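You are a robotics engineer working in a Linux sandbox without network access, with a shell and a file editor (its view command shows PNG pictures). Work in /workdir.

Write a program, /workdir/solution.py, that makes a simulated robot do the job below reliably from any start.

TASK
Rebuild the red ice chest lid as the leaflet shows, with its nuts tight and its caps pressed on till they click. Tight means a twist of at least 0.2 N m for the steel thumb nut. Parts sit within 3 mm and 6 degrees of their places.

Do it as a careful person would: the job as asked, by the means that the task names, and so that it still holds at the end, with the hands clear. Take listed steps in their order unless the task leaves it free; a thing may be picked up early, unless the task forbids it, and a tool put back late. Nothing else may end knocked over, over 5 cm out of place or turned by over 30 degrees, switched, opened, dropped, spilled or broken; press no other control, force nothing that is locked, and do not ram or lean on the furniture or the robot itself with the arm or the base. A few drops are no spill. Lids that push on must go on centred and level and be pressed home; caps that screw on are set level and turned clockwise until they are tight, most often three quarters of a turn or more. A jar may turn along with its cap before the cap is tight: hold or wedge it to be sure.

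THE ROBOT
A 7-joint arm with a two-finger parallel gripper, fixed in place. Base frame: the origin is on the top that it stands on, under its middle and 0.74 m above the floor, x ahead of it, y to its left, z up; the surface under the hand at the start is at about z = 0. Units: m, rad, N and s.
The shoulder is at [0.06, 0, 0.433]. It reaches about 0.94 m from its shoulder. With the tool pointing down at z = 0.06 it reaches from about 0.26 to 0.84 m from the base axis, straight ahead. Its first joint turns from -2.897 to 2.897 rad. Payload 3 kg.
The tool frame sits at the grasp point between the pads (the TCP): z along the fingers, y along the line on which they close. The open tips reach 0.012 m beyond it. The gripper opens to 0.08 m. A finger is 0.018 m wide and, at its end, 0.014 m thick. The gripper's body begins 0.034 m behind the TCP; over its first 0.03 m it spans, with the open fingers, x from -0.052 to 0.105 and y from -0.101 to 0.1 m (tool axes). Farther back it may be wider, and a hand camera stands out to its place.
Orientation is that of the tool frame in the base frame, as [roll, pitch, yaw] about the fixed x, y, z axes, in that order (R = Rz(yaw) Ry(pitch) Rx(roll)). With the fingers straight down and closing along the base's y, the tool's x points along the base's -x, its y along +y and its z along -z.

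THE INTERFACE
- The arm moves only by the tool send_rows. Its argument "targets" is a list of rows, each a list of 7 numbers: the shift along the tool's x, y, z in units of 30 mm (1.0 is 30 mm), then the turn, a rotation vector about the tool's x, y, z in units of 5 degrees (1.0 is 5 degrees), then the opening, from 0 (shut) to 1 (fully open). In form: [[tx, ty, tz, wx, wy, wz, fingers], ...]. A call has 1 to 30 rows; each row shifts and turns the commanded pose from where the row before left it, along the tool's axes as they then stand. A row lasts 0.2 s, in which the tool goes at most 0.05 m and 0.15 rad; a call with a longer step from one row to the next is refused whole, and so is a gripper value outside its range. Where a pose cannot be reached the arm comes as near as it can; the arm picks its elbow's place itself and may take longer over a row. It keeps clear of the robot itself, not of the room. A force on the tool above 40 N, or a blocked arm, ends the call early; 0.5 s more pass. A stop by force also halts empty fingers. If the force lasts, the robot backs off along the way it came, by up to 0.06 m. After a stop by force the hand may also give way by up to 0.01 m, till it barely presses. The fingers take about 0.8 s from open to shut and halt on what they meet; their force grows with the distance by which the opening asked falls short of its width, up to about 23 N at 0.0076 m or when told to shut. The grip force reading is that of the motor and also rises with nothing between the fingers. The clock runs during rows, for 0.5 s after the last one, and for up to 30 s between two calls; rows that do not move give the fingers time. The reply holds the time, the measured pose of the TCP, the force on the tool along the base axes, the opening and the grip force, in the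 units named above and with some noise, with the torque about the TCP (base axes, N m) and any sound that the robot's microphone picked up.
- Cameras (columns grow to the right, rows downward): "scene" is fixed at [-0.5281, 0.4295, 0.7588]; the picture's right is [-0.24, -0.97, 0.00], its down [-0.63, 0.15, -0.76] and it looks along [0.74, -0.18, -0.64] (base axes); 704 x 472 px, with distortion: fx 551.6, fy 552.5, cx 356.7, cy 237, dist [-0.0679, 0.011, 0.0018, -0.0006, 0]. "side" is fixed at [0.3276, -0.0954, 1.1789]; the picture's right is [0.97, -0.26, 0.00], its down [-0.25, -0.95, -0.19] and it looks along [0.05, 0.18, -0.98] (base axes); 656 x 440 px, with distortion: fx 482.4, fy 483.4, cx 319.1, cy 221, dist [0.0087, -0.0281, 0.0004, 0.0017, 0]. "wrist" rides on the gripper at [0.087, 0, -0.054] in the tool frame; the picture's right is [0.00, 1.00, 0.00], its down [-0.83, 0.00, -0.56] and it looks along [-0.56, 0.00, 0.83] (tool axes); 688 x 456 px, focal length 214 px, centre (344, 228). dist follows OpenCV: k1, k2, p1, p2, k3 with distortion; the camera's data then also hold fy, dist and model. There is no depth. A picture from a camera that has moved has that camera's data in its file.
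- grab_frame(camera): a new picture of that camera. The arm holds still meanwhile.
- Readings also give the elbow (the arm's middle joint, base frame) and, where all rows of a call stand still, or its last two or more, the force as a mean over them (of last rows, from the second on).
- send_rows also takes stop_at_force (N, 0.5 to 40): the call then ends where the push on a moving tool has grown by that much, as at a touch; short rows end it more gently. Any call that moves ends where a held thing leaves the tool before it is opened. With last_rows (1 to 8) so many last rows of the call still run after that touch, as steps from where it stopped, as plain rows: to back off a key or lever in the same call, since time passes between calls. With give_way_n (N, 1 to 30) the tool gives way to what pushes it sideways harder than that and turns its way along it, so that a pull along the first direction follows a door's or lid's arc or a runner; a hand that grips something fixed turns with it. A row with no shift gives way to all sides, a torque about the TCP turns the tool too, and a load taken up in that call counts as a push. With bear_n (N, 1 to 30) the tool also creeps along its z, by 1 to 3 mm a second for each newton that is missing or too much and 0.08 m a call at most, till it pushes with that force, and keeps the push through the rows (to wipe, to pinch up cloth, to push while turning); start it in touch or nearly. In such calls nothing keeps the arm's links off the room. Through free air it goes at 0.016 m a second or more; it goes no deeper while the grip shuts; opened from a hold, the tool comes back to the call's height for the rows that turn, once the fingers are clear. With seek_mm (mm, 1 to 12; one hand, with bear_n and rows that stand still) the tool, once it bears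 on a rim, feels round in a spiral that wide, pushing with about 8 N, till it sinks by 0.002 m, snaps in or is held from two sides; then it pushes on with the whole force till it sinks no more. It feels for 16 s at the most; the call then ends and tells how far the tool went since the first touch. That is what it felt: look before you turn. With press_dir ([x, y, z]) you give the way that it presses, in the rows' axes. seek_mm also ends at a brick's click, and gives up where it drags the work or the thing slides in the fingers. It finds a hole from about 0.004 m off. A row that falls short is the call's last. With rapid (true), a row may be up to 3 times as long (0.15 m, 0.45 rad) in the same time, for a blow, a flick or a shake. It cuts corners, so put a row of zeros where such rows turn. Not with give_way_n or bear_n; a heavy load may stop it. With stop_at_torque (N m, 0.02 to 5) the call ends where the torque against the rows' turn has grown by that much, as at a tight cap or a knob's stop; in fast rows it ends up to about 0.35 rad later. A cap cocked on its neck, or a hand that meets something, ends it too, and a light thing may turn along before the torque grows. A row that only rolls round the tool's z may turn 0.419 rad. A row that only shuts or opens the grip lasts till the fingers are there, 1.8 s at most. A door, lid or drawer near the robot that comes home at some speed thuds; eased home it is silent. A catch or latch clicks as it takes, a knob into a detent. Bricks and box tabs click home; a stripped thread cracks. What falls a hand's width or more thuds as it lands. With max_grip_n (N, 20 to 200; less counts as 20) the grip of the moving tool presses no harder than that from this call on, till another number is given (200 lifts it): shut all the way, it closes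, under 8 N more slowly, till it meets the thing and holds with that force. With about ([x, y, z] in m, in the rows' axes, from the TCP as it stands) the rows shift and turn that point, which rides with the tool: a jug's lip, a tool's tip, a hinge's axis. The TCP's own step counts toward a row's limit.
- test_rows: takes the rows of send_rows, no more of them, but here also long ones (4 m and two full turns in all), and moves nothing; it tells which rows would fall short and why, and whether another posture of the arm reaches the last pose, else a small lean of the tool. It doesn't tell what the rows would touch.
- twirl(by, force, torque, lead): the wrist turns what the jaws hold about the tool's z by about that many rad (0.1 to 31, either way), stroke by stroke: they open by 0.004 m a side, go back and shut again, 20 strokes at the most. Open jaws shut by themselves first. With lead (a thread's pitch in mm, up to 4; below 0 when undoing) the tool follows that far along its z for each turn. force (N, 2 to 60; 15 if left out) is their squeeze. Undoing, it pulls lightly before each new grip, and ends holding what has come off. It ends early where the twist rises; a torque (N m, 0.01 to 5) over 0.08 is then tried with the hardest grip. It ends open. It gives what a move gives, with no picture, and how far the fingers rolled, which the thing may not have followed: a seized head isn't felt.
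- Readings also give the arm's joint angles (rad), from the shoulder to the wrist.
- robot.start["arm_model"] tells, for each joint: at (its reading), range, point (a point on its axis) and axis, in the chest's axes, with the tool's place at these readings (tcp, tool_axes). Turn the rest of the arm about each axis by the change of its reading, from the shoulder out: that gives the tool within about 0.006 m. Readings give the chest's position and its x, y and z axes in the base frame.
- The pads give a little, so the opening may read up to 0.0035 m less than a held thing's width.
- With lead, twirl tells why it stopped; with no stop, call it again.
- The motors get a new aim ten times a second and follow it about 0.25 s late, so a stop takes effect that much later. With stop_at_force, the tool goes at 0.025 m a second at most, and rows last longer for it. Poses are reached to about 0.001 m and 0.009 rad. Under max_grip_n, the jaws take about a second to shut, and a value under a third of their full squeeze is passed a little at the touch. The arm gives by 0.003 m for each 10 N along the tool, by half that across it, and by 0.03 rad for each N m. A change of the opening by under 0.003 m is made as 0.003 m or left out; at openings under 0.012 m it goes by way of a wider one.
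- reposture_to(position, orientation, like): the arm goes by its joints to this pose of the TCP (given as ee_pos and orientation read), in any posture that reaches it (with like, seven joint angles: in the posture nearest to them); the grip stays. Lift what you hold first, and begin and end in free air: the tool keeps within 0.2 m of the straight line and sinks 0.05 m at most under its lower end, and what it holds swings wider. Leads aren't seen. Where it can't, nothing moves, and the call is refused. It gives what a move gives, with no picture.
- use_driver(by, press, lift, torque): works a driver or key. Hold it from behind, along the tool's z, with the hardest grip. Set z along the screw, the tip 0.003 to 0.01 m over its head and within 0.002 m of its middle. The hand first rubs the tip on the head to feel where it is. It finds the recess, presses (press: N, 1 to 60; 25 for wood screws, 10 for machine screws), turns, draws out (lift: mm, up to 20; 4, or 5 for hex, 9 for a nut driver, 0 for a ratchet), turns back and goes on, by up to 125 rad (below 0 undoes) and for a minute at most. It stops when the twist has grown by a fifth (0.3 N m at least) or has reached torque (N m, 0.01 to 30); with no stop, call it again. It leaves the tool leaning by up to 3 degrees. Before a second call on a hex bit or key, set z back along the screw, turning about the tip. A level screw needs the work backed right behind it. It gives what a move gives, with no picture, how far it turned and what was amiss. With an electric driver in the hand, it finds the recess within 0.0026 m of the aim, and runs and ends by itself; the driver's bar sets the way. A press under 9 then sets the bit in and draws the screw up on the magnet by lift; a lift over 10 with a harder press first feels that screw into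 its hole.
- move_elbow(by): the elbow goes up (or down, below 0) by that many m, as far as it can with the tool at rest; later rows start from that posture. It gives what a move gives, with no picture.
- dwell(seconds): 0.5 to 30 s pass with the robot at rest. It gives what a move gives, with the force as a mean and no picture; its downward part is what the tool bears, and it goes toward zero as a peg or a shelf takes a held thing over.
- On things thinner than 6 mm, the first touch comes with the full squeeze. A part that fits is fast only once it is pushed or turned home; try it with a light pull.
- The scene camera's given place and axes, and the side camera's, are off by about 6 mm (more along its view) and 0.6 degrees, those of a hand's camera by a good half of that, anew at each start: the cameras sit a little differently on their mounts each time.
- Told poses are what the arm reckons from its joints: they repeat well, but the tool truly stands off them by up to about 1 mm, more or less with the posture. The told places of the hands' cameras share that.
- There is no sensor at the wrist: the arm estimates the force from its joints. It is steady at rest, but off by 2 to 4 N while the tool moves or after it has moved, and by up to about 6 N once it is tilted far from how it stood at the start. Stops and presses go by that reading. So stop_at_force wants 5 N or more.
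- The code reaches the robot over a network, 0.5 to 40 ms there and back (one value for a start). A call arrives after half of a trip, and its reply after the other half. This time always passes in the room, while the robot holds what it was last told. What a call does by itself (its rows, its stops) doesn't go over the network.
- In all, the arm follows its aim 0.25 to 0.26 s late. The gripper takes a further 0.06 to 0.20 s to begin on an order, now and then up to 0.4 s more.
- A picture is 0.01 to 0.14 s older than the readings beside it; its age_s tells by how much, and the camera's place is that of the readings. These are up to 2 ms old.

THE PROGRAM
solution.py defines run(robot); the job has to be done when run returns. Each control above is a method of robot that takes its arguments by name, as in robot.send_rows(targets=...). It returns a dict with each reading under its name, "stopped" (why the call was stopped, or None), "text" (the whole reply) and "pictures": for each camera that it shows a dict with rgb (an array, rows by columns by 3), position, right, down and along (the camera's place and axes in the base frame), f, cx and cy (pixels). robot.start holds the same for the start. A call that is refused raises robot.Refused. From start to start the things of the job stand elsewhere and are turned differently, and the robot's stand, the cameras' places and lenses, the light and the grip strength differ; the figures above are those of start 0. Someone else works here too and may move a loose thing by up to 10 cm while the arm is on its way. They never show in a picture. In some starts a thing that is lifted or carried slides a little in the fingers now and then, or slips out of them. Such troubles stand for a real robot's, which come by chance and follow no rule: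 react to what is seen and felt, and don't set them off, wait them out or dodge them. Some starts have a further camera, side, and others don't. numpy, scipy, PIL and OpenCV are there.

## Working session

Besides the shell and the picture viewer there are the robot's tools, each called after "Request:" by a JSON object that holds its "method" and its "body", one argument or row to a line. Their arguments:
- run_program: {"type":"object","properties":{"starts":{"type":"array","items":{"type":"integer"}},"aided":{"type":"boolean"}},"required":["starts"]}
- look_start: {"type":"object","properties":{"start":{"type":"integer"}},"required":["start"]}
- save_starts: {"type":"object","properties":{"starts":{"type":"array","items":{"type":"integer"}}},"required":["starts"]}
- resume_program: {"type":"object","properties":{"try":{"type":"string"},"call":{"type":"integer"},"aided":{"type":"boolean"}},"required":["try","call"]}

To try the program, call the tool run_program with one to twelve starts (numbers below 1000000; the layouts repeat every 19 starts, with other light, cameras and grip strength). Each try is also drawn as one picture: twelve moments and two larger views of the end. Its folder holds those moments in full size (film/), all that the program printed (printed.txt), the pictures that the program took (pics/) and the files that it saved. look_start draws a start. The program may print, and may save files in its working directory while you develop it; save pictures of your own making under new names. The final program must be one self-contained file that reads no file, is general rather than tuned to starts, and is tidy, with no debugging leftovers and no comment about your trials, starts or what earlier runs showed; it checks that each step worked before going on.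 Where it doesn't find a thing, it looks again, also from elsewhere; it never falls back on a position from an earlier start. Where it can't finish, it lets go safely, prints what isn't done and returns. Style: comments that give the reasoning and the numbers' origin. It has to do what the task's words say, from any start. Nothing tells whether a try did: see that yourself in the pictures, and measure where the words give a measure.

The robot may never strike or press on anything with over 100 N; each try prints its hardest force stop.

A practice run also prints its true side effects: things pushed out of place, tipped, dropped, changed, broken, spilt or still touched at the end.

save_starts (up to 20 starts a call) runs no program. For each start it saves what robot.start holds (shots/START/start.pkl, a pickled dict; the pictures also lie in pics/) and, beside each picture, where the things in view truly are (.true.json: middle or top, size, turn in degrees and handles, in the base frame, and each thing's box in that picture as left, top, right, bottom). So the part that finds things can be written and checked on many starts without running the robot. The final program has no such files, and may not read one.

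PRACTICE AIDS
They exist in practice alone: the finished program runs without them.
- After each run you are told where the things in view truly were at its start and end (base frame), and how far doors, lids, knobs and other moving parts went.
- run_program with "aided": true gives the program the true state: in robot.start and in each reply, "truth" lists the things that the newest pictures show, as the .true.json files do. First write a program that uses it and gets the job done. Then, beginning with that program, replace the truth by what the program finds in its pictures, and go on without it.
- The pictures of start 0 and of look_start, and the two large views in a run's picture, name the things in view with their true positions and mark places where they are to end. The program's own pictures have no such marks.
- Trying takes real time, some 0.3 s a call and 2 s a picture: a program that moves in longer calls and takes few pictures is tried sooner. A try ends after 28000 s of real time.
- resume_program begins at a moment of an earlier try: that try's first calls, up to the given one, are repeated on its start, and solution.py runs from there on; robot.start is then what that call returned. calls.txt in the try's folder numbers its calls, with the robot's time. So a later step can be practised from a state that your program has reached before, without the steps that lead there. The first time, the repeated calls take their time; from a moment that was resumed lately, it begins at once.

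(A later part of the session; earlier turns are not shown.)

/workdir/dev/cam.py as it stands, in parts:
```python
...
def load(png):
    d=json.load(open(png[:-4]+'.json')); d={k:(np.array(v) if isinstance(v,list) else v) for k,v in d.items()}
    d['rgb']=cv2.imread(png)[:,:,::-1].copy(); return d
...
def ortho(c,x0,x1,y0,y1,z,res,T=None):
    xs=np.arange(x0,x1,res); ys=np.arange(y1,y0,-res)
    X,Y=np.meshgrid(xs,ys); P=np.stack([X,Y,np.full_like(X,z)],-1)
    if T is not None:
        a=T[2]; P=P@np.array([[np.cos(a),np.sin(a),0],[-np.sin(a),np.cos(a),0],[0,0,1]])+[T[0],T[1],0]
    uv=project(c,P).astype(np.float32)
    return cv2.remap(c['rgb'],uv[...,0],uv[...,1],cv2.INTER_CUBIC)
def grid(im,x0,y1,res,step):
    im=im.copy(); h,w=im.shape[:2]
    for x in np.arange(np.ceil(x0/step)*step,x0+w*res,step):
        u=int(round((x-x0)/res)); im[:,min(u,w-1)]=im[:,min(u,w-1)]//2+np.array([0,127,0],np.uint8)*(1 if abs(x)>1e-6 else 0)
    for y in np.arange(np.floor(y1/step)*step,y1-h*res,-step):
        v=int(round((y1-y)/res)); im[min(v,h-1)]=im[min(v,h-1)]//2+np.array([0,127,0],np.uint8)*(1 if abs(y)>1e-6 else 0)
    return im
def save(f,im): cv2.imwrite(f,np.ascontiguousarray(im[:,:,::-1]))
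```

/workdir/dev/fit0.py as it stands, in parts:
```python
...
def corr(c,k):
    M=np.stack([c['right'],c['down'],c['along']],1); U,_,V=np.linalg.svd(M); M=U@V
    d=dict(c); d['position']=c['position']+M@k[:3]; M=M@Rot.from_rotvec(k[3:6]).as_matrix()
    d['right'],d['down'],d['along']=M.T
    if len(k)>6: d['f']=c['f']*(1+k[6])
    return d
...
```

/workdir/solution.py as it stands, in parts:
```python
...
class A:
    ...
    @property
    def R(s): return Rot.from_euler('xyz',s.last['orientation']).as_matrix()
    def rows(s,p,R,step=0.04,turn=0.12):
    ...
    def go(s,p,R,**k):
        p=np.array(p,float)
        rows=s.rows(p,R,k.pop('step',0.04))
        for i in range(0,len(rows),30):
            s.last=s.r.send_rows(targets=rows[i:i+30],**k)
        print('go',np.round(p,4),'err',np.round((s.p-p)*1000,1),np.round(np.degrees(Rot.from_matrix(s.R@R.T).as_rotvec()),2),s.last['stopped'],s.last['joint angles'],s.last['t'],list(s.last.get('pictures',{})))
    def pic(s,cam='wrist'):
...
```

View /tmp/a.png

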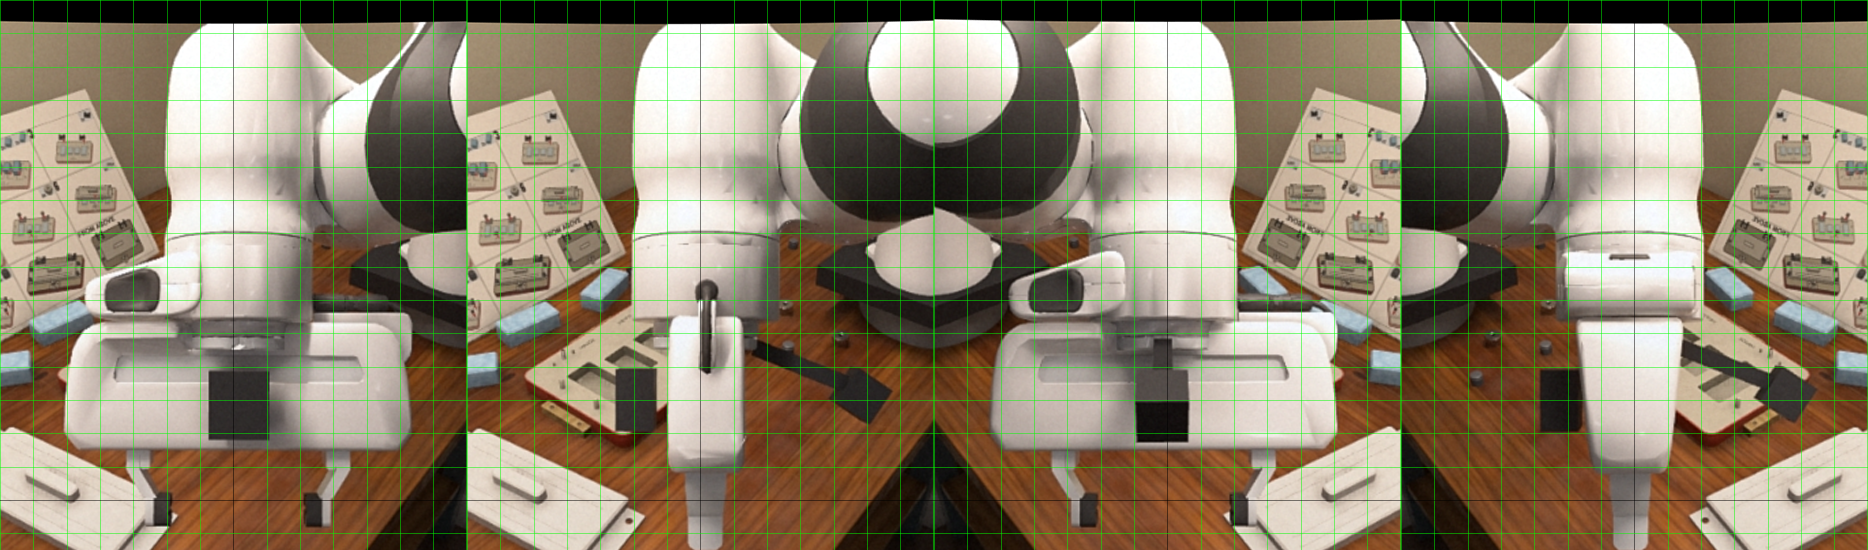

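```bash
cd /workdir; cat > dev/m3.py <<'EOF'
import sys,glob; sys.path.insert(0,'dev')
from fit0 import *
x=np.load('/tmp/k17.npy'); k=np.load('/tmp/kk17.npy'); T=x[7:10]
def tri(obs):
    A=np.zeros((3,3));b=np.zeros(3)
    for f,u,v in obs:
        c=corr(load(f),k); d=c['along']+c['right']*(u-344)/213.8+c['down']*(v-228)/213.8; d/=np.linalg.norm(d)
        M=np.eye(3)-np.outer(d,d); A+=M; b+=M@c['position']
    p=np.linalg.solve(A,b); return np.round([-(p[1]-T[1]),p[0]-T[0],p[2]],4)
P='runs/003_start17/pics/%s_wrist.png'
s=1.3
print(tri([(P%'004',215/s,95/s),(P%'002',334/s,304/s)]),tri([(P%'004',682/s,95/s),(P%'002',573/s,304/s)]))
print(tri([(P%'004',170/s,450/s),(P%'002',294/s,512/s),(P%'011',(1162-894)/s,(1012-592)/s)]),tri([(P%'004',727/s,450/s),(P%'002',621/s,512/s),(P%'007',(1528-894)/s,421/s)]))
print('second',tri([(P%'004',771/s,93/s),(P%'002',617/s,303/s)]))
fs=sorted(glob.glob('runs/004_start17/pics/*wrist.png'))[1:10]
r=0.0004
L=(0.293,-0.025,0)
a=[grid(ortho(corr(load(f),k),-0.16,0.16,-0.07,0.07,z,r,L),-0.16,0.07,r,0.02) for f in (fs[2],fs[1]) for z in (0.004,0.016,0.032)]
b=[grid(ortho(corr(load(f),k),-0.16,0.16,0.06,0.13,z,r,T),-0.16,0.13,r,0.01) for f in (fs[2],fs[8]) for z in (0.0,0.012)]
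save('/tmp/a.png',np.hstack([np.vstack(a[:3]+b[:2]),np.vstack(a[3:]+b[2:])]))
EOF
python3 dev/m3.py
```

```text
[0.1881 0.2373 0.007 ] [-0.2339  0.238   0.0051]
[0.1877 0.3867 0.2651] [-0.2416  0.398   0.2625]
second [-0.3125  0.2365  0.0045]
```

View /tmp/a.png

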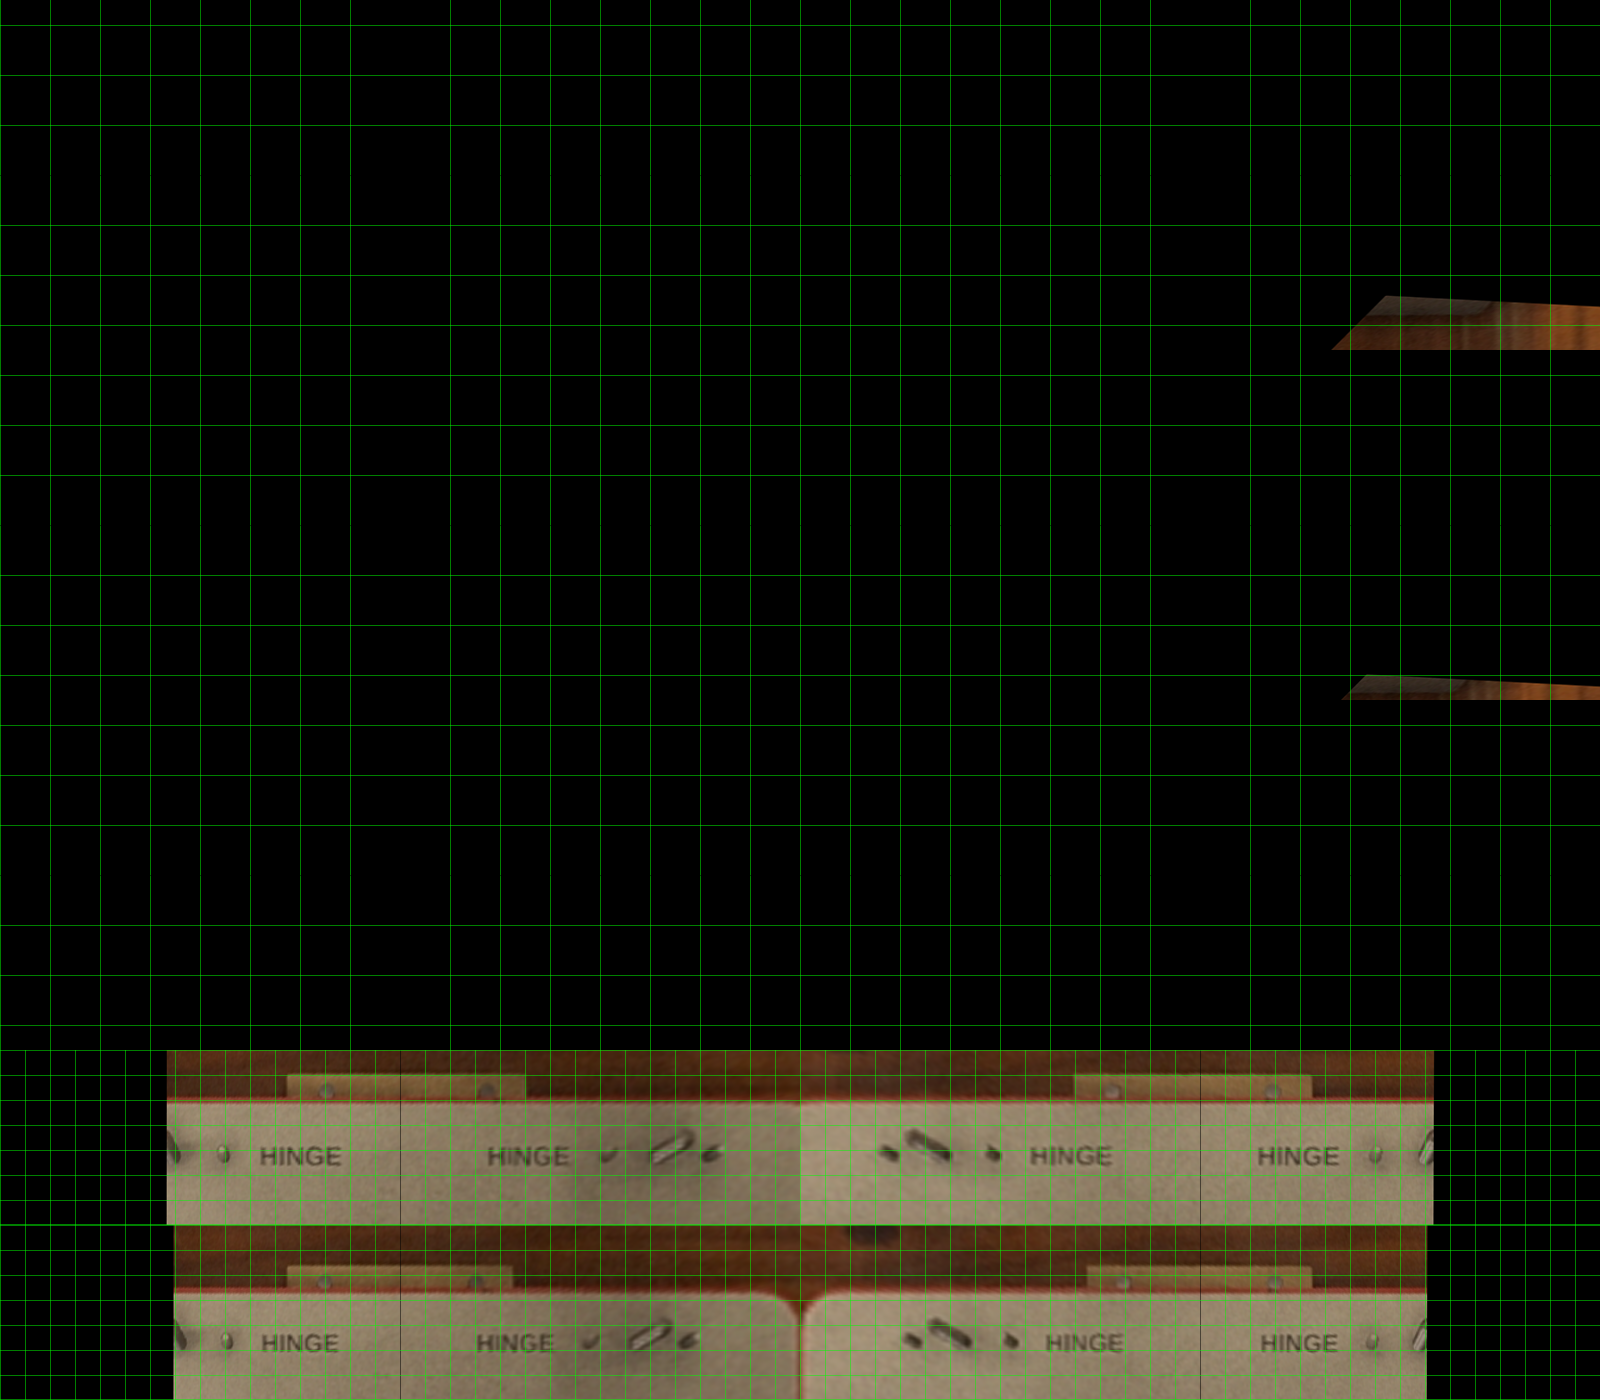

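```bash
mkdir -p /workdir/dev/src; cd /workdir/dev/src; cat > 00_head.py <<'EOF'
"""Rebuild the ice chest lid in the order of its leaflet."""
from dataclasses import dataclass, field
from itertools import product

import cv2
import numpy as np
from scipy.optimize import least_squares
from scipy.spatial.transform import Rotation

MM = 0.001
DEG = np.pi / 180


class Trouble(Exception):
    """A step did not work; whoever asked for it may try in another way."""


def say(*words):
    print(*words)


EOF
cat > 10_geometry.py <<'EOF'
# ---------------------------------------------------------------------------
# Geometry. Poses are 4 x 4 matrices, in the base frame unless named otherwise.
# ---------------------------------------------------------------------------

def shift(x=0.0, y=0.0, z=0.0):
    pose = np.eye(4)
    pose[:3, 3] = x, y, z
    return pose


def turn(x=0.0, y=0.0, z=0.0):
    """The turn with this rotation vector."""
    pose = np.eye(4)
    pose[:3, :3] = cv2.Rodrigues(np.array([x, y, z], float))[0]
    return pose


def level(x, y, yaw, z=0.0):
    return shift(x, y, z) @ turn(z=yaw)


def nudge(six):
    """A small change of pose from three shifts and a rotation vector."""
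    return shift(*six[:3]) @ turn(*six[3:6])


def inverse(pose):
    return np.linalg.inv(pose)


def carry(pose, points):
    """Points (n x 3) as one pose or a stack of poses places them."""
    return np.asarray(points, float) @ np.swapaxes(pose[..., :3, :3], -1, -2) + pose[..., None, :3, 3]


def heading(pose):
    return np.arctan2(pose[1, 0], pose[0, 0])


def wrap(angle, period=2 * np.pi):
    return (angle + period / 2) % period - period / 2


def apart(a, b):
    """Distance between two poses as seen from above."""
    return np.linalg.norm(a[:2, 3] - b[:2, 3])


def unit(vectors):
    return vectors / (np.linalg.norm(vectors, axis=-1, keepdims=True) + 1e-12)


def lattice(*axes):
    return np.array(list(product(*axes)), float)


class Box:
    """A block from corner `low` to corner `high` in a frame, grown on all sides by `pad`."""

    def __init__(self, low, high, frame=np.eye(4), pad=0.0):
        low, high = np.array(low, float), np.array(high, float)
        self.frame = frame @ shift(*(low + high) / 2)
        self.half, self.pad = (high - low) / 2, pad

    def local(self, points):
        return (points - self.frame[:3, 3]) @ self.frame[:3, :3]

    def distance(self, points):
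        out = np.abs(self.local(points)) - self.half
        return np.linalg.norm(np.maximum(out, 0), axis=-1) + np.minimum(out.max(-1), 0) - self.pad

    def hides(self, eye, points):
        """Whether the block lies between the eye and each point."""
        start = self.local(eye)
        way = self.local(points) - start
        way = np.where(np.abs(way) < 1e-9, 1e-9, way)
        half = self.half + self.pad
        a, b = (-half - start) / way, (half - start) / way
        enter, leave = np.minimum(a, b).max(-1), np.maximum(a, b).min(-1)
        return (enter < leave) & (leave > 0) & (enter < 1)


def clearance(boxes, centres, radii):
    """The least gap between the boxes and each set of spheres (centres: sets x spheres x 3)."""
    gap = np.full(centres.shape[:-2], 0.1)
    middle = centres.mean(-2)
    span = (np.linalg.norm(centres - middle[..., None, :], axis=-1) + radii).max(-1)
    for box in boxes:
        near = box.distance(middle) - span < gap
        if near.any():
            gap[near] = np.minimum(gap[near], (box.distance(centres[near]) - radii).min(-1))
    return gap


EOF
cat > 20_robot.py <<'EOF'
# ---------------------------------------------------------------------------
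# The robot: its shape, its kinematics and its moves.
# ---------------------------------------------------------------------------

DOWN = turn(x=np.pi)   # fingers straight down, the hand camera on the frame's +x side
TIP = 12 * MM          # the fingertips reach this far beyond the TCP
FINGER = 9 * MM        # half a finger's width
WIDE = 80 * MM         # the full opening
AXIS = np.array([0.06, 0.0])  # where the first joint's axis stands

# The robot's own stand, measured in the fixed cameras' pictures: the plate that overhangs the
# table, the foot under it, the arm's base with its column, and the pole on the plate's corner.
PLATE = Box((-0.2, -0.13, 0.07), (0.15, 0.21, 0.1), pad=3 * MM)
STAND = [PLATE,
         Box((0, 0, -0.1), (0, 0, -0.03), pad=0.115),
         Box((-0.04, -0.02, 0.14), (0.05, 0.02, 0.17), pad=0.07),
         Box((0.06, 0, 0.17), (0.06, 0, 0.44), pad=0.075),
         Box((-0.17, 0.165, 0.1), (-0.17, 0.165, 1.5), pad=0.04)]
TABLE = Box((-2, -2, -1), (2, 2, 0))


def spheres(xs, ys, zs, radius):
    return np.array([(*centre, radius) for centre in product(xs, ys, zs)])


# The hand without its fingers as spheres (x, y, z, radius) in the tool frame: the task's figures,
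# refined from side views of the hand, with 2 to 3 mm to spare.
HAND = np.vstack([
    spheres((-0.013, 0.013), np.linspace(-0.094, 0.094, 13), (-0.042,), 0.011),
    spheres((0,), np.linspace(-0.082, 0.082, 9), (-0.06, -0.088), 0.028),
    spheres((-0.044,), (-0.009, 0.009), (-0.048, -0.068), 0.012),     # box on the hand's back
    spheres((0.092,), (0,), (-0.061,), 0.021),                        # camera
    spheres((0.04, 0.06), (0,), (-0.08,), 0.016),                     # its bracket
    spheres((-0.015, 0.015), (-0.068,), (-0.127,), 0.026),            # guiding grip
    spheres((0,), (0,), (-0.13, -0.17, -0.21, -0.25), 0.049)])        # wrist


def hand_spheres(opening):
    """The hand with its fingers, which step 13 mm outward between pad and root."""
    y = opening / 2 + np.array([3, 11]) * MM
    sides = np.r_[y, -y]
    return np.vstack([HAND,
                      spheres((-6 * MM, 6 * MM), sides, (9 * MM, 2 * MM, -5 * MM), 3 * MM),
                      spheres((0,), np.array([-1, 1]) * (opening / 2 + 0.014), (-0.014,), 0.009),
                      spheres((0,), np.array([-1, 1]) * (opening / 2 + 0.019), (-0.027,), 0.011)])


class Kinematics:
    """The arm as robot.start["arm_model"] gives it. All methods take stacks of postures."""

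    def __init__(self, start):
        model, chest = start["arm_model"], np.array(start["chest position"])
        self.home = np.array(model["at"])
        self.low, self.high = np.array(model["range"]).T
        self.points = np.array(model["point"]) + chest
        self.axes = unit(np.array(model["axis"]))
        self.tool = shift(*(np.array(model["tcp"]) + chest))
        self.tool[:3, :3] = Rotation.from_matrix(np.array(model["tool_axes"]).T).as_matrix()
        self.cross = [np.cross(np.eye(3), axis) for axis in self.axes]

    def forward(self, q):
        """Tool poses, and a point on each joint's axis with that axis."""
        pose = np.tile(np.eye(4), (len(q), 1, 1))
        points, axes = np.empty((2, len(q), 7, 3))
        for j, k in enumerate(self.cross):
            axes[:, j] = pose[:, :3, :3] @ self.axes[j]
            points[:, j] = pose[:, :3, :3] @ self.points[j] + pose[:, :3, 3]
            angle = (q[:, j] - self.home[j])[:, None, None]
            pose[:, :3, :3] = pose[:, :3, :3] @ (np.eye(3) + np.sin(angle) * k + (1 - np.cos(angle)) * (k @ k))
            pose[:, :3, 3] = points[:, j] - pose[:, :3, :3] @ self.points[j]
        return pose @ self.tool, points, axes

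    def solve(self, goals, q, rounds=40, margin=0.04):
        """Damped least squares from postures q, kept `margin` rad off the joints' ends."""
        low, high = self.low + margin, self.high - margin
        q = np.clip(q, low, high)
        for _ in range(rounds):
            pose, points, axes = self.forward(q)
            twist = Rotation.from_matrix(goals[:, :3, :3] @ pose[:, :3, :3].swapaxes(1, 2)).as_rotvec()
            error = np.hstack([goals[:, :3, 3] - pose[:, :3, 3], 0.3 * twist])
            jacobian = np.concatenate([np.cross(axes, pose[:, None, :3, 3] - points), 0.3 * axes], -1)
            if np.abs(error).max() < 0.05 * MM:
                break
            for _ in range(2):  # the second pass leaves out the joints that push against their ends
                square = jacobian.swapaxes(1, 2) @ jacobian + 2e-4 * np.eye(6)
                step = (jacobian @ np.linalg.solve(square, error[..., None]))[..., 0]
                stuck = ((q <= low) & (step < 0)) | ((q >= high) & (step > 0))
                jacobian = jacobian * ~stuck[..., None]
            step /= np.maximum(1, np.abs(step).max(1, keepdims=True) / 0.4)
            q = np.clip(q + step, low, high)
        return q, np.abs(error).max(1) < 0.5 * MM

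    def seeds(self, goal):
        """Starting postures for a pose: the elbow up, then swung to either side."""
        azimuth = np.arctan2(goal[1, 3] - AXIS[1], goal[0, 3] - AXIS[0])
        roll = wrap(azimuth - np.arctan2(goal[1, 1], goal[0, 1]) + np.pi / 2 + 0.8) - 0.8
        rows = []
        for swing, wrist in ((0, 0), (0.5, -0.9), (-0.5, 0.9), (0.9, -1.6), (-0.9, 1.6), (0, 1.4), (0, -1.4)):
            rows.append([azimuth - swing, 0.6, swing, 2.4, wrist, 0.5, wrap(roll - 0.7 * wrist + 0.8) - 0.8])
        return np.array(rows)

    def links(self, q):
        """Tool poses, and the arm from elbow to wrist as spheres (centres, radii)."""
        pose, points, axes = self.forward(q)
        elbow, wrist, flange = points[:, 3], points[:, 5], points[:, 6]
        along, bulge = axes[:, 4], axes[:, 5]
        centres = [wrist, (wrist + flange) / 2, wrist + 0.075 * bulge, wrist + 0.07 * bulge - 0.09 * along,
                   wrist + 0.035 * bulge - 0.18 * along, wrist - 0.27 * along, elbow]
        return pose, np.stack(centres, 1), np.array([0.06, 0.05, 0.058, 0.05, 0.055, 0.065, 0.1])


class Arm:
    """Plans and makes moves. `obstacles()` gives the boxes that the arm is to keep off."""

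    def __init__(self, robot, obstacles):
        self.robot, self.obstacles = robot, obstacles
        self.kinematics = Kinematics(robot.start)
        self.reading = robot.start
        self.aim = self.pose           # the commanded pose, from which the next row starts
        self.fingers = WIDE            # the commanded opening
        self.load = np.empty((0, 4))   # spheres round what is held, in the tool frame
        self.heard = ""

    @property
    def pose(self):
        pose = shift(*self.reading["ee_pos"])
        pose[:3, :3] = Rotation.from_euler("xyz", self.reading["orientation"]).as_matrix()
        return pose

    @property
    def joints(self):
        return np.array(self.reading["joint angles"])

    @property
    def opening(self):
        return self.reading["opening"]

    @property
    def force(self):
        return np.array(self.reading.get("mean force", self.reading["force"]))

    def call(self, control, **arguments):
        try:
            self.reading = getattr(self.robot, control)(**arguments)
        except self.robot.Refused as refusal:
            raise Trouble(f"{control} was refused: {refusal}") from None
        self.heard += self.reading["text"]
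        return self.reading["stopped"]

    # -- planning --

    def hand_gap(self, poses, opening, boxes, load=None):
        shape = np.vstack([hand_spheres(opening), self.load if load is None else load])
        return clearance(boxes + STAND + [TABLE], carry(poses, shape[:, :3]), shape[:, 3])

    def gap(self, q, opening, boxes, load=None):
        """The least gap between the whole arm, in each posture, and everything else."""
        poses, centres, radii = self.kinematics.links(q)
        return np.minimum(self.hand_gap(poses, opening, boxes, load),
                          clearance(boxes + STAND + [TABLE], centres, radii))

    def postures(self, ways, opening, boxes, load=None):
        """For each way (poses that rows will join), the best posture at its first pose and its cost.

        The cost is infinite where the arm cannot follow the way clear of the boxes.
        """
        ways = np.array(ways)
        best, cost = np.zeros((len(ways), 7)), np.full(len(ways), np.inf)
        free = np.flatnonzero((self.hand_gap(ways, opening, boxes, load) > 0).all(1))
        if len(free):
            seeds = np.array([self.kinematics.seeds(ways[i, -1]) for i in free])
            owner, q = np.repeat(free, seeds.shape[1]), seeds.reshape(-1, 7)
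            # Solve the last pose first, as it is the tightest, and walk back from there.
            room = np.full(len(q), np.inf)
            for k in reversed(range(ways.shape[1])):
                if len(q):
                    last = k == ways.shape[1] - 1
                    new, good = self.kinematics.solve(ways[owner, k], q, 40 if last else 12)
                    good &= last | (np.abs(new - q).max(1) < 1.2)
                    good[good] = self.gap(new[good], opening, boxes, load) > 0
                    room = np.minimum(room, np.minimum(new - self.kinematics.low, self.kinematics.high - new).min(1))
                    owner, q, room = owner[good], new[good], room[good]
            # An upright elbow and a straight wrist, well off the joints' ends, track rows best.
            price = (0.3 * np.abs(q[:, 2]) + 0.3 * np.abs(q[:, 4]) + 4 * np.maximum(0, 0.2 - room)
                     + 0.05 * np.abs(q - self.joints).sum(1))
            for i, posture, amount in zip(owner, q, price):
                if amount < cost[i]:
                    best[i], cost[i] = posture, amount
        return best, cost

    def route(self, goal):
        """Postures that lead to the goal posture by straight joint moves in free air."""
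        boxes, start = self.obstacles(), self.joints
        ends = np.array([start, goal])
        slack = self.gap(ends, self.opening, boxes) - 2 * MM

        def free(a, b):
            """Keep 15 mm off, except near an end that is itself closer to something."""
            q = np.linspace(a, b, 3 + int(np.abs(b - a).max() / 0.03))
            poses = self.kinematics.forward(q)[0]
            away = np.abs(q[:, None] - ends).max(-1)
            needed = np.minimum(0.015, (slack + 0.02 * away).min(1))
            sinks = min(poses[0, 2, 3], poses[-1, 2, 3]) - poses[:, 2, 3].min()
            return sinks < 0.04 and (self.gap(q, self.opening, boxes) >= needed).all()

        if free(start, goal):
            return [goal]
        # Otherwise go by postures above the two ends, the lowest and nearest that will do.
        stops = []
        for q, pose in zip(ends, self.kinematics.forward(ends)[0]):
            out = np.append(unit(pose[:2, 3] - AXIS), 0)
            moves = sorted(product((0.05, 0.12, 0.2, 0.3), (0, 0.08, -0.08, 0.18, -0.18)),
                           key=lambda move: move[0] + 1.5 * abs(move[1]))
            raised = np.array([shift(*(out * far)) @ shift(z=up) @ pose for up, far in moves])
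            found, good = self.kinematics.solve(raised, np.tile(q, (len(moves), 1)), 20)
            good &= self.gap(found, self.opening, boxes) > 0.015
            stops.append([q] + [stop for stop in found[good] if free(q, stop)])
        pairs = sorted(product(range(len(stops[0])), range(len(stops[1]))), key=sum)[1:]
        for i, j in pairs[:80]:
            if free(stops[0][i], stops[1][j]):
                return [stops[0][i]] * (i > 0) + [stops[1][j]] * (j > 0) + [goal]
        # Last, by an upright posture 0.45 m out and 0.4 m up, where the hand can turn freely.
        for share in (0.5, 0.0, 1.0):
            middle = start + (goal - start) * share
            middle = np.array([middle[0] + middle[2], -0.25, 0, 2.4, 0, 1.0, middle[6] + 0.7 * middle[4]])
            middle = np.clip(middle, self.kinematics.low + 0.1, self.kinematics.high - 0.1)
            ways = [next((k for k, stop in enumerate(side) if free(stop, middle)), None) for side in stops]
            if None not in ways:
                i, j = ways
                return [stops[0][i]] * (i > 0) + [middle] + [stops[1][j]] * (j > 0) + [goal]
        raise Trouble("no free way for the arm")

    # -- moving --

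    def travel(self, pose, posture):
        """Go by the joints to a pose in free air."""
        steps, last = [], self.joints
        for stop in self.route(posture):
            # Short legs keep the tool near the straight line, as reposture_to demands.
            legs = 1 + int(np.abs(stop - last)[:4].max() / 1.1)
            steps += list(np.linspace(last, stop, legs + 1)[1:])
            last = stop
        poses = list(self.kinematics.forward(np.array(steps))[0][:-1]) + [pose]
        for q, goal in zip(steps, poses):
            stopped = self.call("reposture_to", position=goal[:3, 3].tolist(), like=q.tolist(),
                                orientation=Rotation.from_matrix(goal[:3, :3]).as_euler("xyz").tolist())
            self.aim = self.pose if stopped else goal
            if stopped:
                raise Trouble(f"the arm was stopped on its way: {stopped}")

    def rows(self, start, goal, step):
        """Rows for the straight way between two poses, `step` m and 0.12 rad a row at most."""
        way = goal[:3, 3] - start[:3, 3]
        twist = Rotation.from_matrix(start[:3, :3].T @ goal[:3, :3]).as_rotvec()
        count = 1 + int(max(np.linalg.norm(way) / step, np.linalg.norm(twist) / 0.12))
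        return [[*((start @ turn(*twist * i / count))[:3, :3].T @ way / count / 0.03).tolist(),
                 *(twist / count / (5 * DEG)).tolist(), float(self.fingers / WIDE)] for i in range(count)]

    def move(self, *goals, step=0.025, **options):
        """Go straight through the poses; gives the reason if the move was stopped."""
        rows = sum((self.rows(a, b, step) for a, b in zip((self.aim,) + goals, goals)), [])
        for first in range(0, len(rows), 30):
            stopped = self.call("send_rows", targets=rows[first:first + 30], **options)
            if stopped:
                self.aim = self.pose
                return stopped
        # After a row that fell short, the commanded pose is no longer the one asked for.
        off = np.linalg.norm(self.pose[:3, 3] - goals[-1][:3, 3])
        self.aim = self.pose if "out of reach" in self.reading["text"] else goals[-1]
        return "out of reach" if "out of reach" in self.reading["text"] and off > 2 * MM else None

    def set_fingers(self, opening, **options):
        self.fingers = float(np.clip(opening, 0, WIDE))
        self.call("send_rows", targets=[[0, 0, 0, 0, 0, 0, self.fingers / WIDE]], **options)


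EOF
cat > ../build.sh <<'EOF'
#!/bin/bash
# build.sh [tail.py ...] : concatenates the sources (and optional development tails) into solution.py
cd /workdir; cat dev/src/*.py > dev/sol.py; cat dev/sol.py "$@" > solution.py; python3 -c "import ast;ast.parse(open('solution.py').read())"
EOF
chmod +x ../build.sh; cd /workdir; dev/build.sh; python3 - <<'EOF'
import sys; sys.path.insert(0,'dev')
from sol import *
import pickle,time
np.set_printoptions(suppress=True,precision=3,linewidth=150)
class R: pass
r=R(); r.start=pickle.load(open('shots/17/start.pkl','rb'))
a=Arm(r,lambda:[])
print(a.kinematics.forward(np.array([[-1.192, 0.035, 0.234, 2.787, -0.033, 0.319, -0.929],[-0.157, 1.18, -1.023, 1.913, 1.332, 0.953, 1.257]]))[0][:,:3])
for x,y,z in [(0.4,0,0.02),(0.26,0,0.055),(0.171,-0.055,0.018),(-0.011,-0.143,0.016),(0.045,-0.146,0.018),(0.034,-0.212,0.014),(0.89,0,0.014),(0.222,0.059,0.017),(0.193,-0.12,0.018)]:
    t=time.time()
    C=[(yaw,tilt) for yaw in range(0,360,15) for tilt in (0,-20,15,30,43)]
    G=[level(x,y,yaw*DEG,z)@DOWN@turn(y=tilt*DEG) for yaw,tilt in C]
    q,c=a.postures([[g@shift(z=-0.05),g] for g in G],0.045,[])
    o=np.argsort(c)[:4]; print((x,y),np.isfinite(c).sum(),[(C[i],round(c[i],2)) for i in o],q[o[0]],round(time.time()-t,2))
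    if np.isfinite(c).any():
        t=time.time(); print('   route',len(a.route(q[o[0]])),round(time.time()-t,2))
EOF
```

```text
[[[-1.    -0.002 -0.001  0.281]
  [-0.002  1.    -0.002 -0.31 ]
  [ 0.001 -0.002 -1.     0.201]]

 [[ 1.     0.001  0.006  0.305]
  [ 0.001 -1.     0.001 -0.534]
  [ 0.006 -0.001 -1.     0.099]]]
(0.4, 0) 118 [((270, 0), np.float64(0.14)), ((255, 0), np.float64(0.15)), ((285, 0), np.float64(0.16)), ((240, 0), np.float64(0.16))] [-0.     0.508 -0.     2.778  0.    -0.145 -1.571] 0.62
   route 1 0.01
(0.26, 0) 77 [((180, 43), np.float64(0.2)), ((180, 30), np.float64(0.21)), ((165, 43), np.float64(0.25)), ((195, 43), np.float64(0.26))] [-0.     0.445 -0.     2.65   0.     0.797  0.   ] 0.42
   route 1 0.01
(0.171, -0.055) 3 [((165, 43), np.float64(0.21)), ((180, 43), np.float64(0.28)), ((195, 43), np.float64(0.38)), ((0, 0), np.float64(inf))] [-0.297  0.553 -0.051  2.807 -0.067  0.531 -0.018] 0.04
   route 1 0.01
(-0.011, -0.143) 0 [((0, 0), np.float64(inf)), ((0, -20), np.float64(inf)), ((0, 15), np.float64(inf)), ((0, 30), np.float64(inf))] [0. 0. 0. 0. 0. 0. 0.] 0.02
(0.045, -0.146) 3 [((90, 43), np.float64(0.14)), ((75, 43), np.float64(0.16)), ((105, 43), np.float64(0.19)), ((0, 0), np.float64(inf))] [-1.591  0.555 -0.028  2.746 -0.035  0.591 -0.014] 0.03
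   route 1 0.01
(0.034, -0.212) 30 [((90, 30), np.float64(0.15)), ((90, 43), np.float64(0.16)), ((75, 30), np.float64(0.16)), ((75, 43), np.float64(0.18))] [-1.604  0.499 -0.046  2.748 -0.044  0.417 -0.035] 0.2
   route 1 0.01
(0.89, 0) 10 [((0, 30), np.float64(0.39)), ((345, 30), np.float64(0.52)), ((0, 43), np.float64(0.55)), ((345, 43), np.float64(0.79))] [ 0.     1.272 -0.     1.216 -0.     0.13  -3.141] 0.4
   route 1 0.0
(0.222, 0.059) 23 [((195, 43), np.float64(0.23)), ((210, 43), np.float64(0.25)), ((180, 43), np.float64(0.27)), ((225, 43), np.float64(0.32))] [0.281 0.567 0.025 2.675 0.029 0.65  0.015] 0.17
   route 1 0.01
(0.193, -0.12) 17 [((135, 43), np.float64(0.17)), ((150, 43), np.float64(0.21)), ((120, 43), np.float64(0.22)), ((105, 43), np.float64(0.27))] [-0.774  0.566  0.015  2.657  0.017  0.668  0.01 ] 0.14
   route 1 0.01
```

```bash
cd /workdir; ls; ls dev dev/src runs; cat dev/build.sh; cat dev/src/00_head.py dev/src/10_geometry.py
```

```text
dev
pics
runs
shots
solution.py
start0
starts.txt
dev:
base0.py
build.sh
cam.py
coarse0.py
fit0.py
m1.py
m2.py
m3.py
mont.py
sol.py
src

dev/src:
00_head.py
10_geometry.py
20_robot.py

runs:
002_start17
003_start17
004_start17
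005_start17
006_start7
007_start1
#!/bin/bash
# build.sh [tail.py ...] : concatenates the sources (and optional development tails) into solution.py
cd /workdir; cat dev/src/*.py > dev/sol.py; cat dev/sol.py "$@" > solution.py; python3 -c "import ast;ast.parse(open('solution.py').read())"
"""Rebuild the ice chest lid in the order of its leaflet."""
from dataclasses import dataclass, field
from itertools import product

import cv2
import numpy as np
from scipy.optimize import least_squares
from scipy.spatial.transform import Rotation

MM = 0.001
DEG = np.pi / 180


class Trouble(Exception):
    """A step did not work; whoever asked for it may try in another way."""


def say(*words):
    print(*words)


# ---------------------------------------------------------------------------
# Geometry. Poses are 4 x 4 matrices, in the base frame unless named otherwise.
# ---------------------------------------------------------------------------

def shift(x=0.0, y=0.0, z=0.0):
    pose = np.eye(4)
    pose[:3, 3] = x, y, z
    return pose


def turn(x=0.0, y=0.0, z=0.0):
    """The turn with this rotation vector."""
    pose = np.eye(4)
    pose[:3, :3] = cv2.Rodrigues(np.array([x, y, z], float))[0]
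    return pose


def level(x, y, yaw, z=0.0):
    return shift(x, y, z) @ turn(z=yaw)


def nudge(six):
    """A small change of pose from three shifts and a rotation vector."""
    return shift(*six[:3]) @ turn(*six[3:6])


def inverse(pose):
    return np.linalg.inv(pose)


def carry(pose, points):
    """Points (n x 3) as one pose or a stack of poses places them."""
    return np.asarray(points, float) @ np.swapaxes(pose[..., :3, :3], -1, -2) + pose[..., None, :3, 3]


def heading(pose):
    return np.arctan2(pose[1, 0], pose[0, 0])


def wrap(angle, period=2 * np.pi):
    return (angle + period / 2) % period - period / 2


def apart(a, b):
    """Distance between two poses as seen from above."""
    return np.linalg.norm(a[:2, 3] - b[:2, 3])


def unit(vectors):
    return vectors / (np.linalg.norm(vectors, axis=-1, keepdims=True) + 1e-12)


def lattice(*axes):
    return np.array(list(product(*axes)), float)


class Box:
    """A block from corner `low` to corner `high` in a frame, grown on all sides by `pad`."""

    def __init__(self, low, high, frame=np.eye(4), pad=0.0):
        low, high = np.array(low, float), np.array(high, float)
        self.frame = frame @ shift(*(low + high) / 2)
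        self.half, self.pad = (high - low) / 2, pad

    def local(self, points):
        return (points - self.frame[:3, 3]) @ self.frame[:3, :3]

    def distance(self, points):
        out = np.abs(self.local(points)) - self.half
        return np.linalg.norm(np.maximum(out, 0), axis=-1) + np.minimum(out.max(-1), 0) - self.pad

    def hides(self, eye, points):
        """Whether the block lies between the eye and each point."""
        start = self.local(eye)
        way = self.local(points) - start
        way = np.where(np.abs(way) < 1e-9, 1e-9, way)
        half = self.half + self.pad
        a, b = (-half - start) / way, (half - start) / way
        enter, leave = np.minimum(a, b).max(-1), np.maximum(a, b).min(-1)
        return (enter < leave) & (leave > 0) & (enter < 1)


def clearance(boxes, centres, radii):
    """The least gap between the boxes and each set of spheres (centres: sets x spheres x 3)."""
    gap = np.full(centres.shape[:-2], 0.1)
    middle = centres.mean(-2)
    span = (np.linalg.norm(centres - middle[..., None, :], axis=-1) + radii).max(-1)
    for box in boxes:
        near = box.distance(middle) - span < gap
        if near.any():
            gap[near] = np.minimum(gap[near], (box.distance(centres[near]) - radii).min(-1))
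    return gap
```

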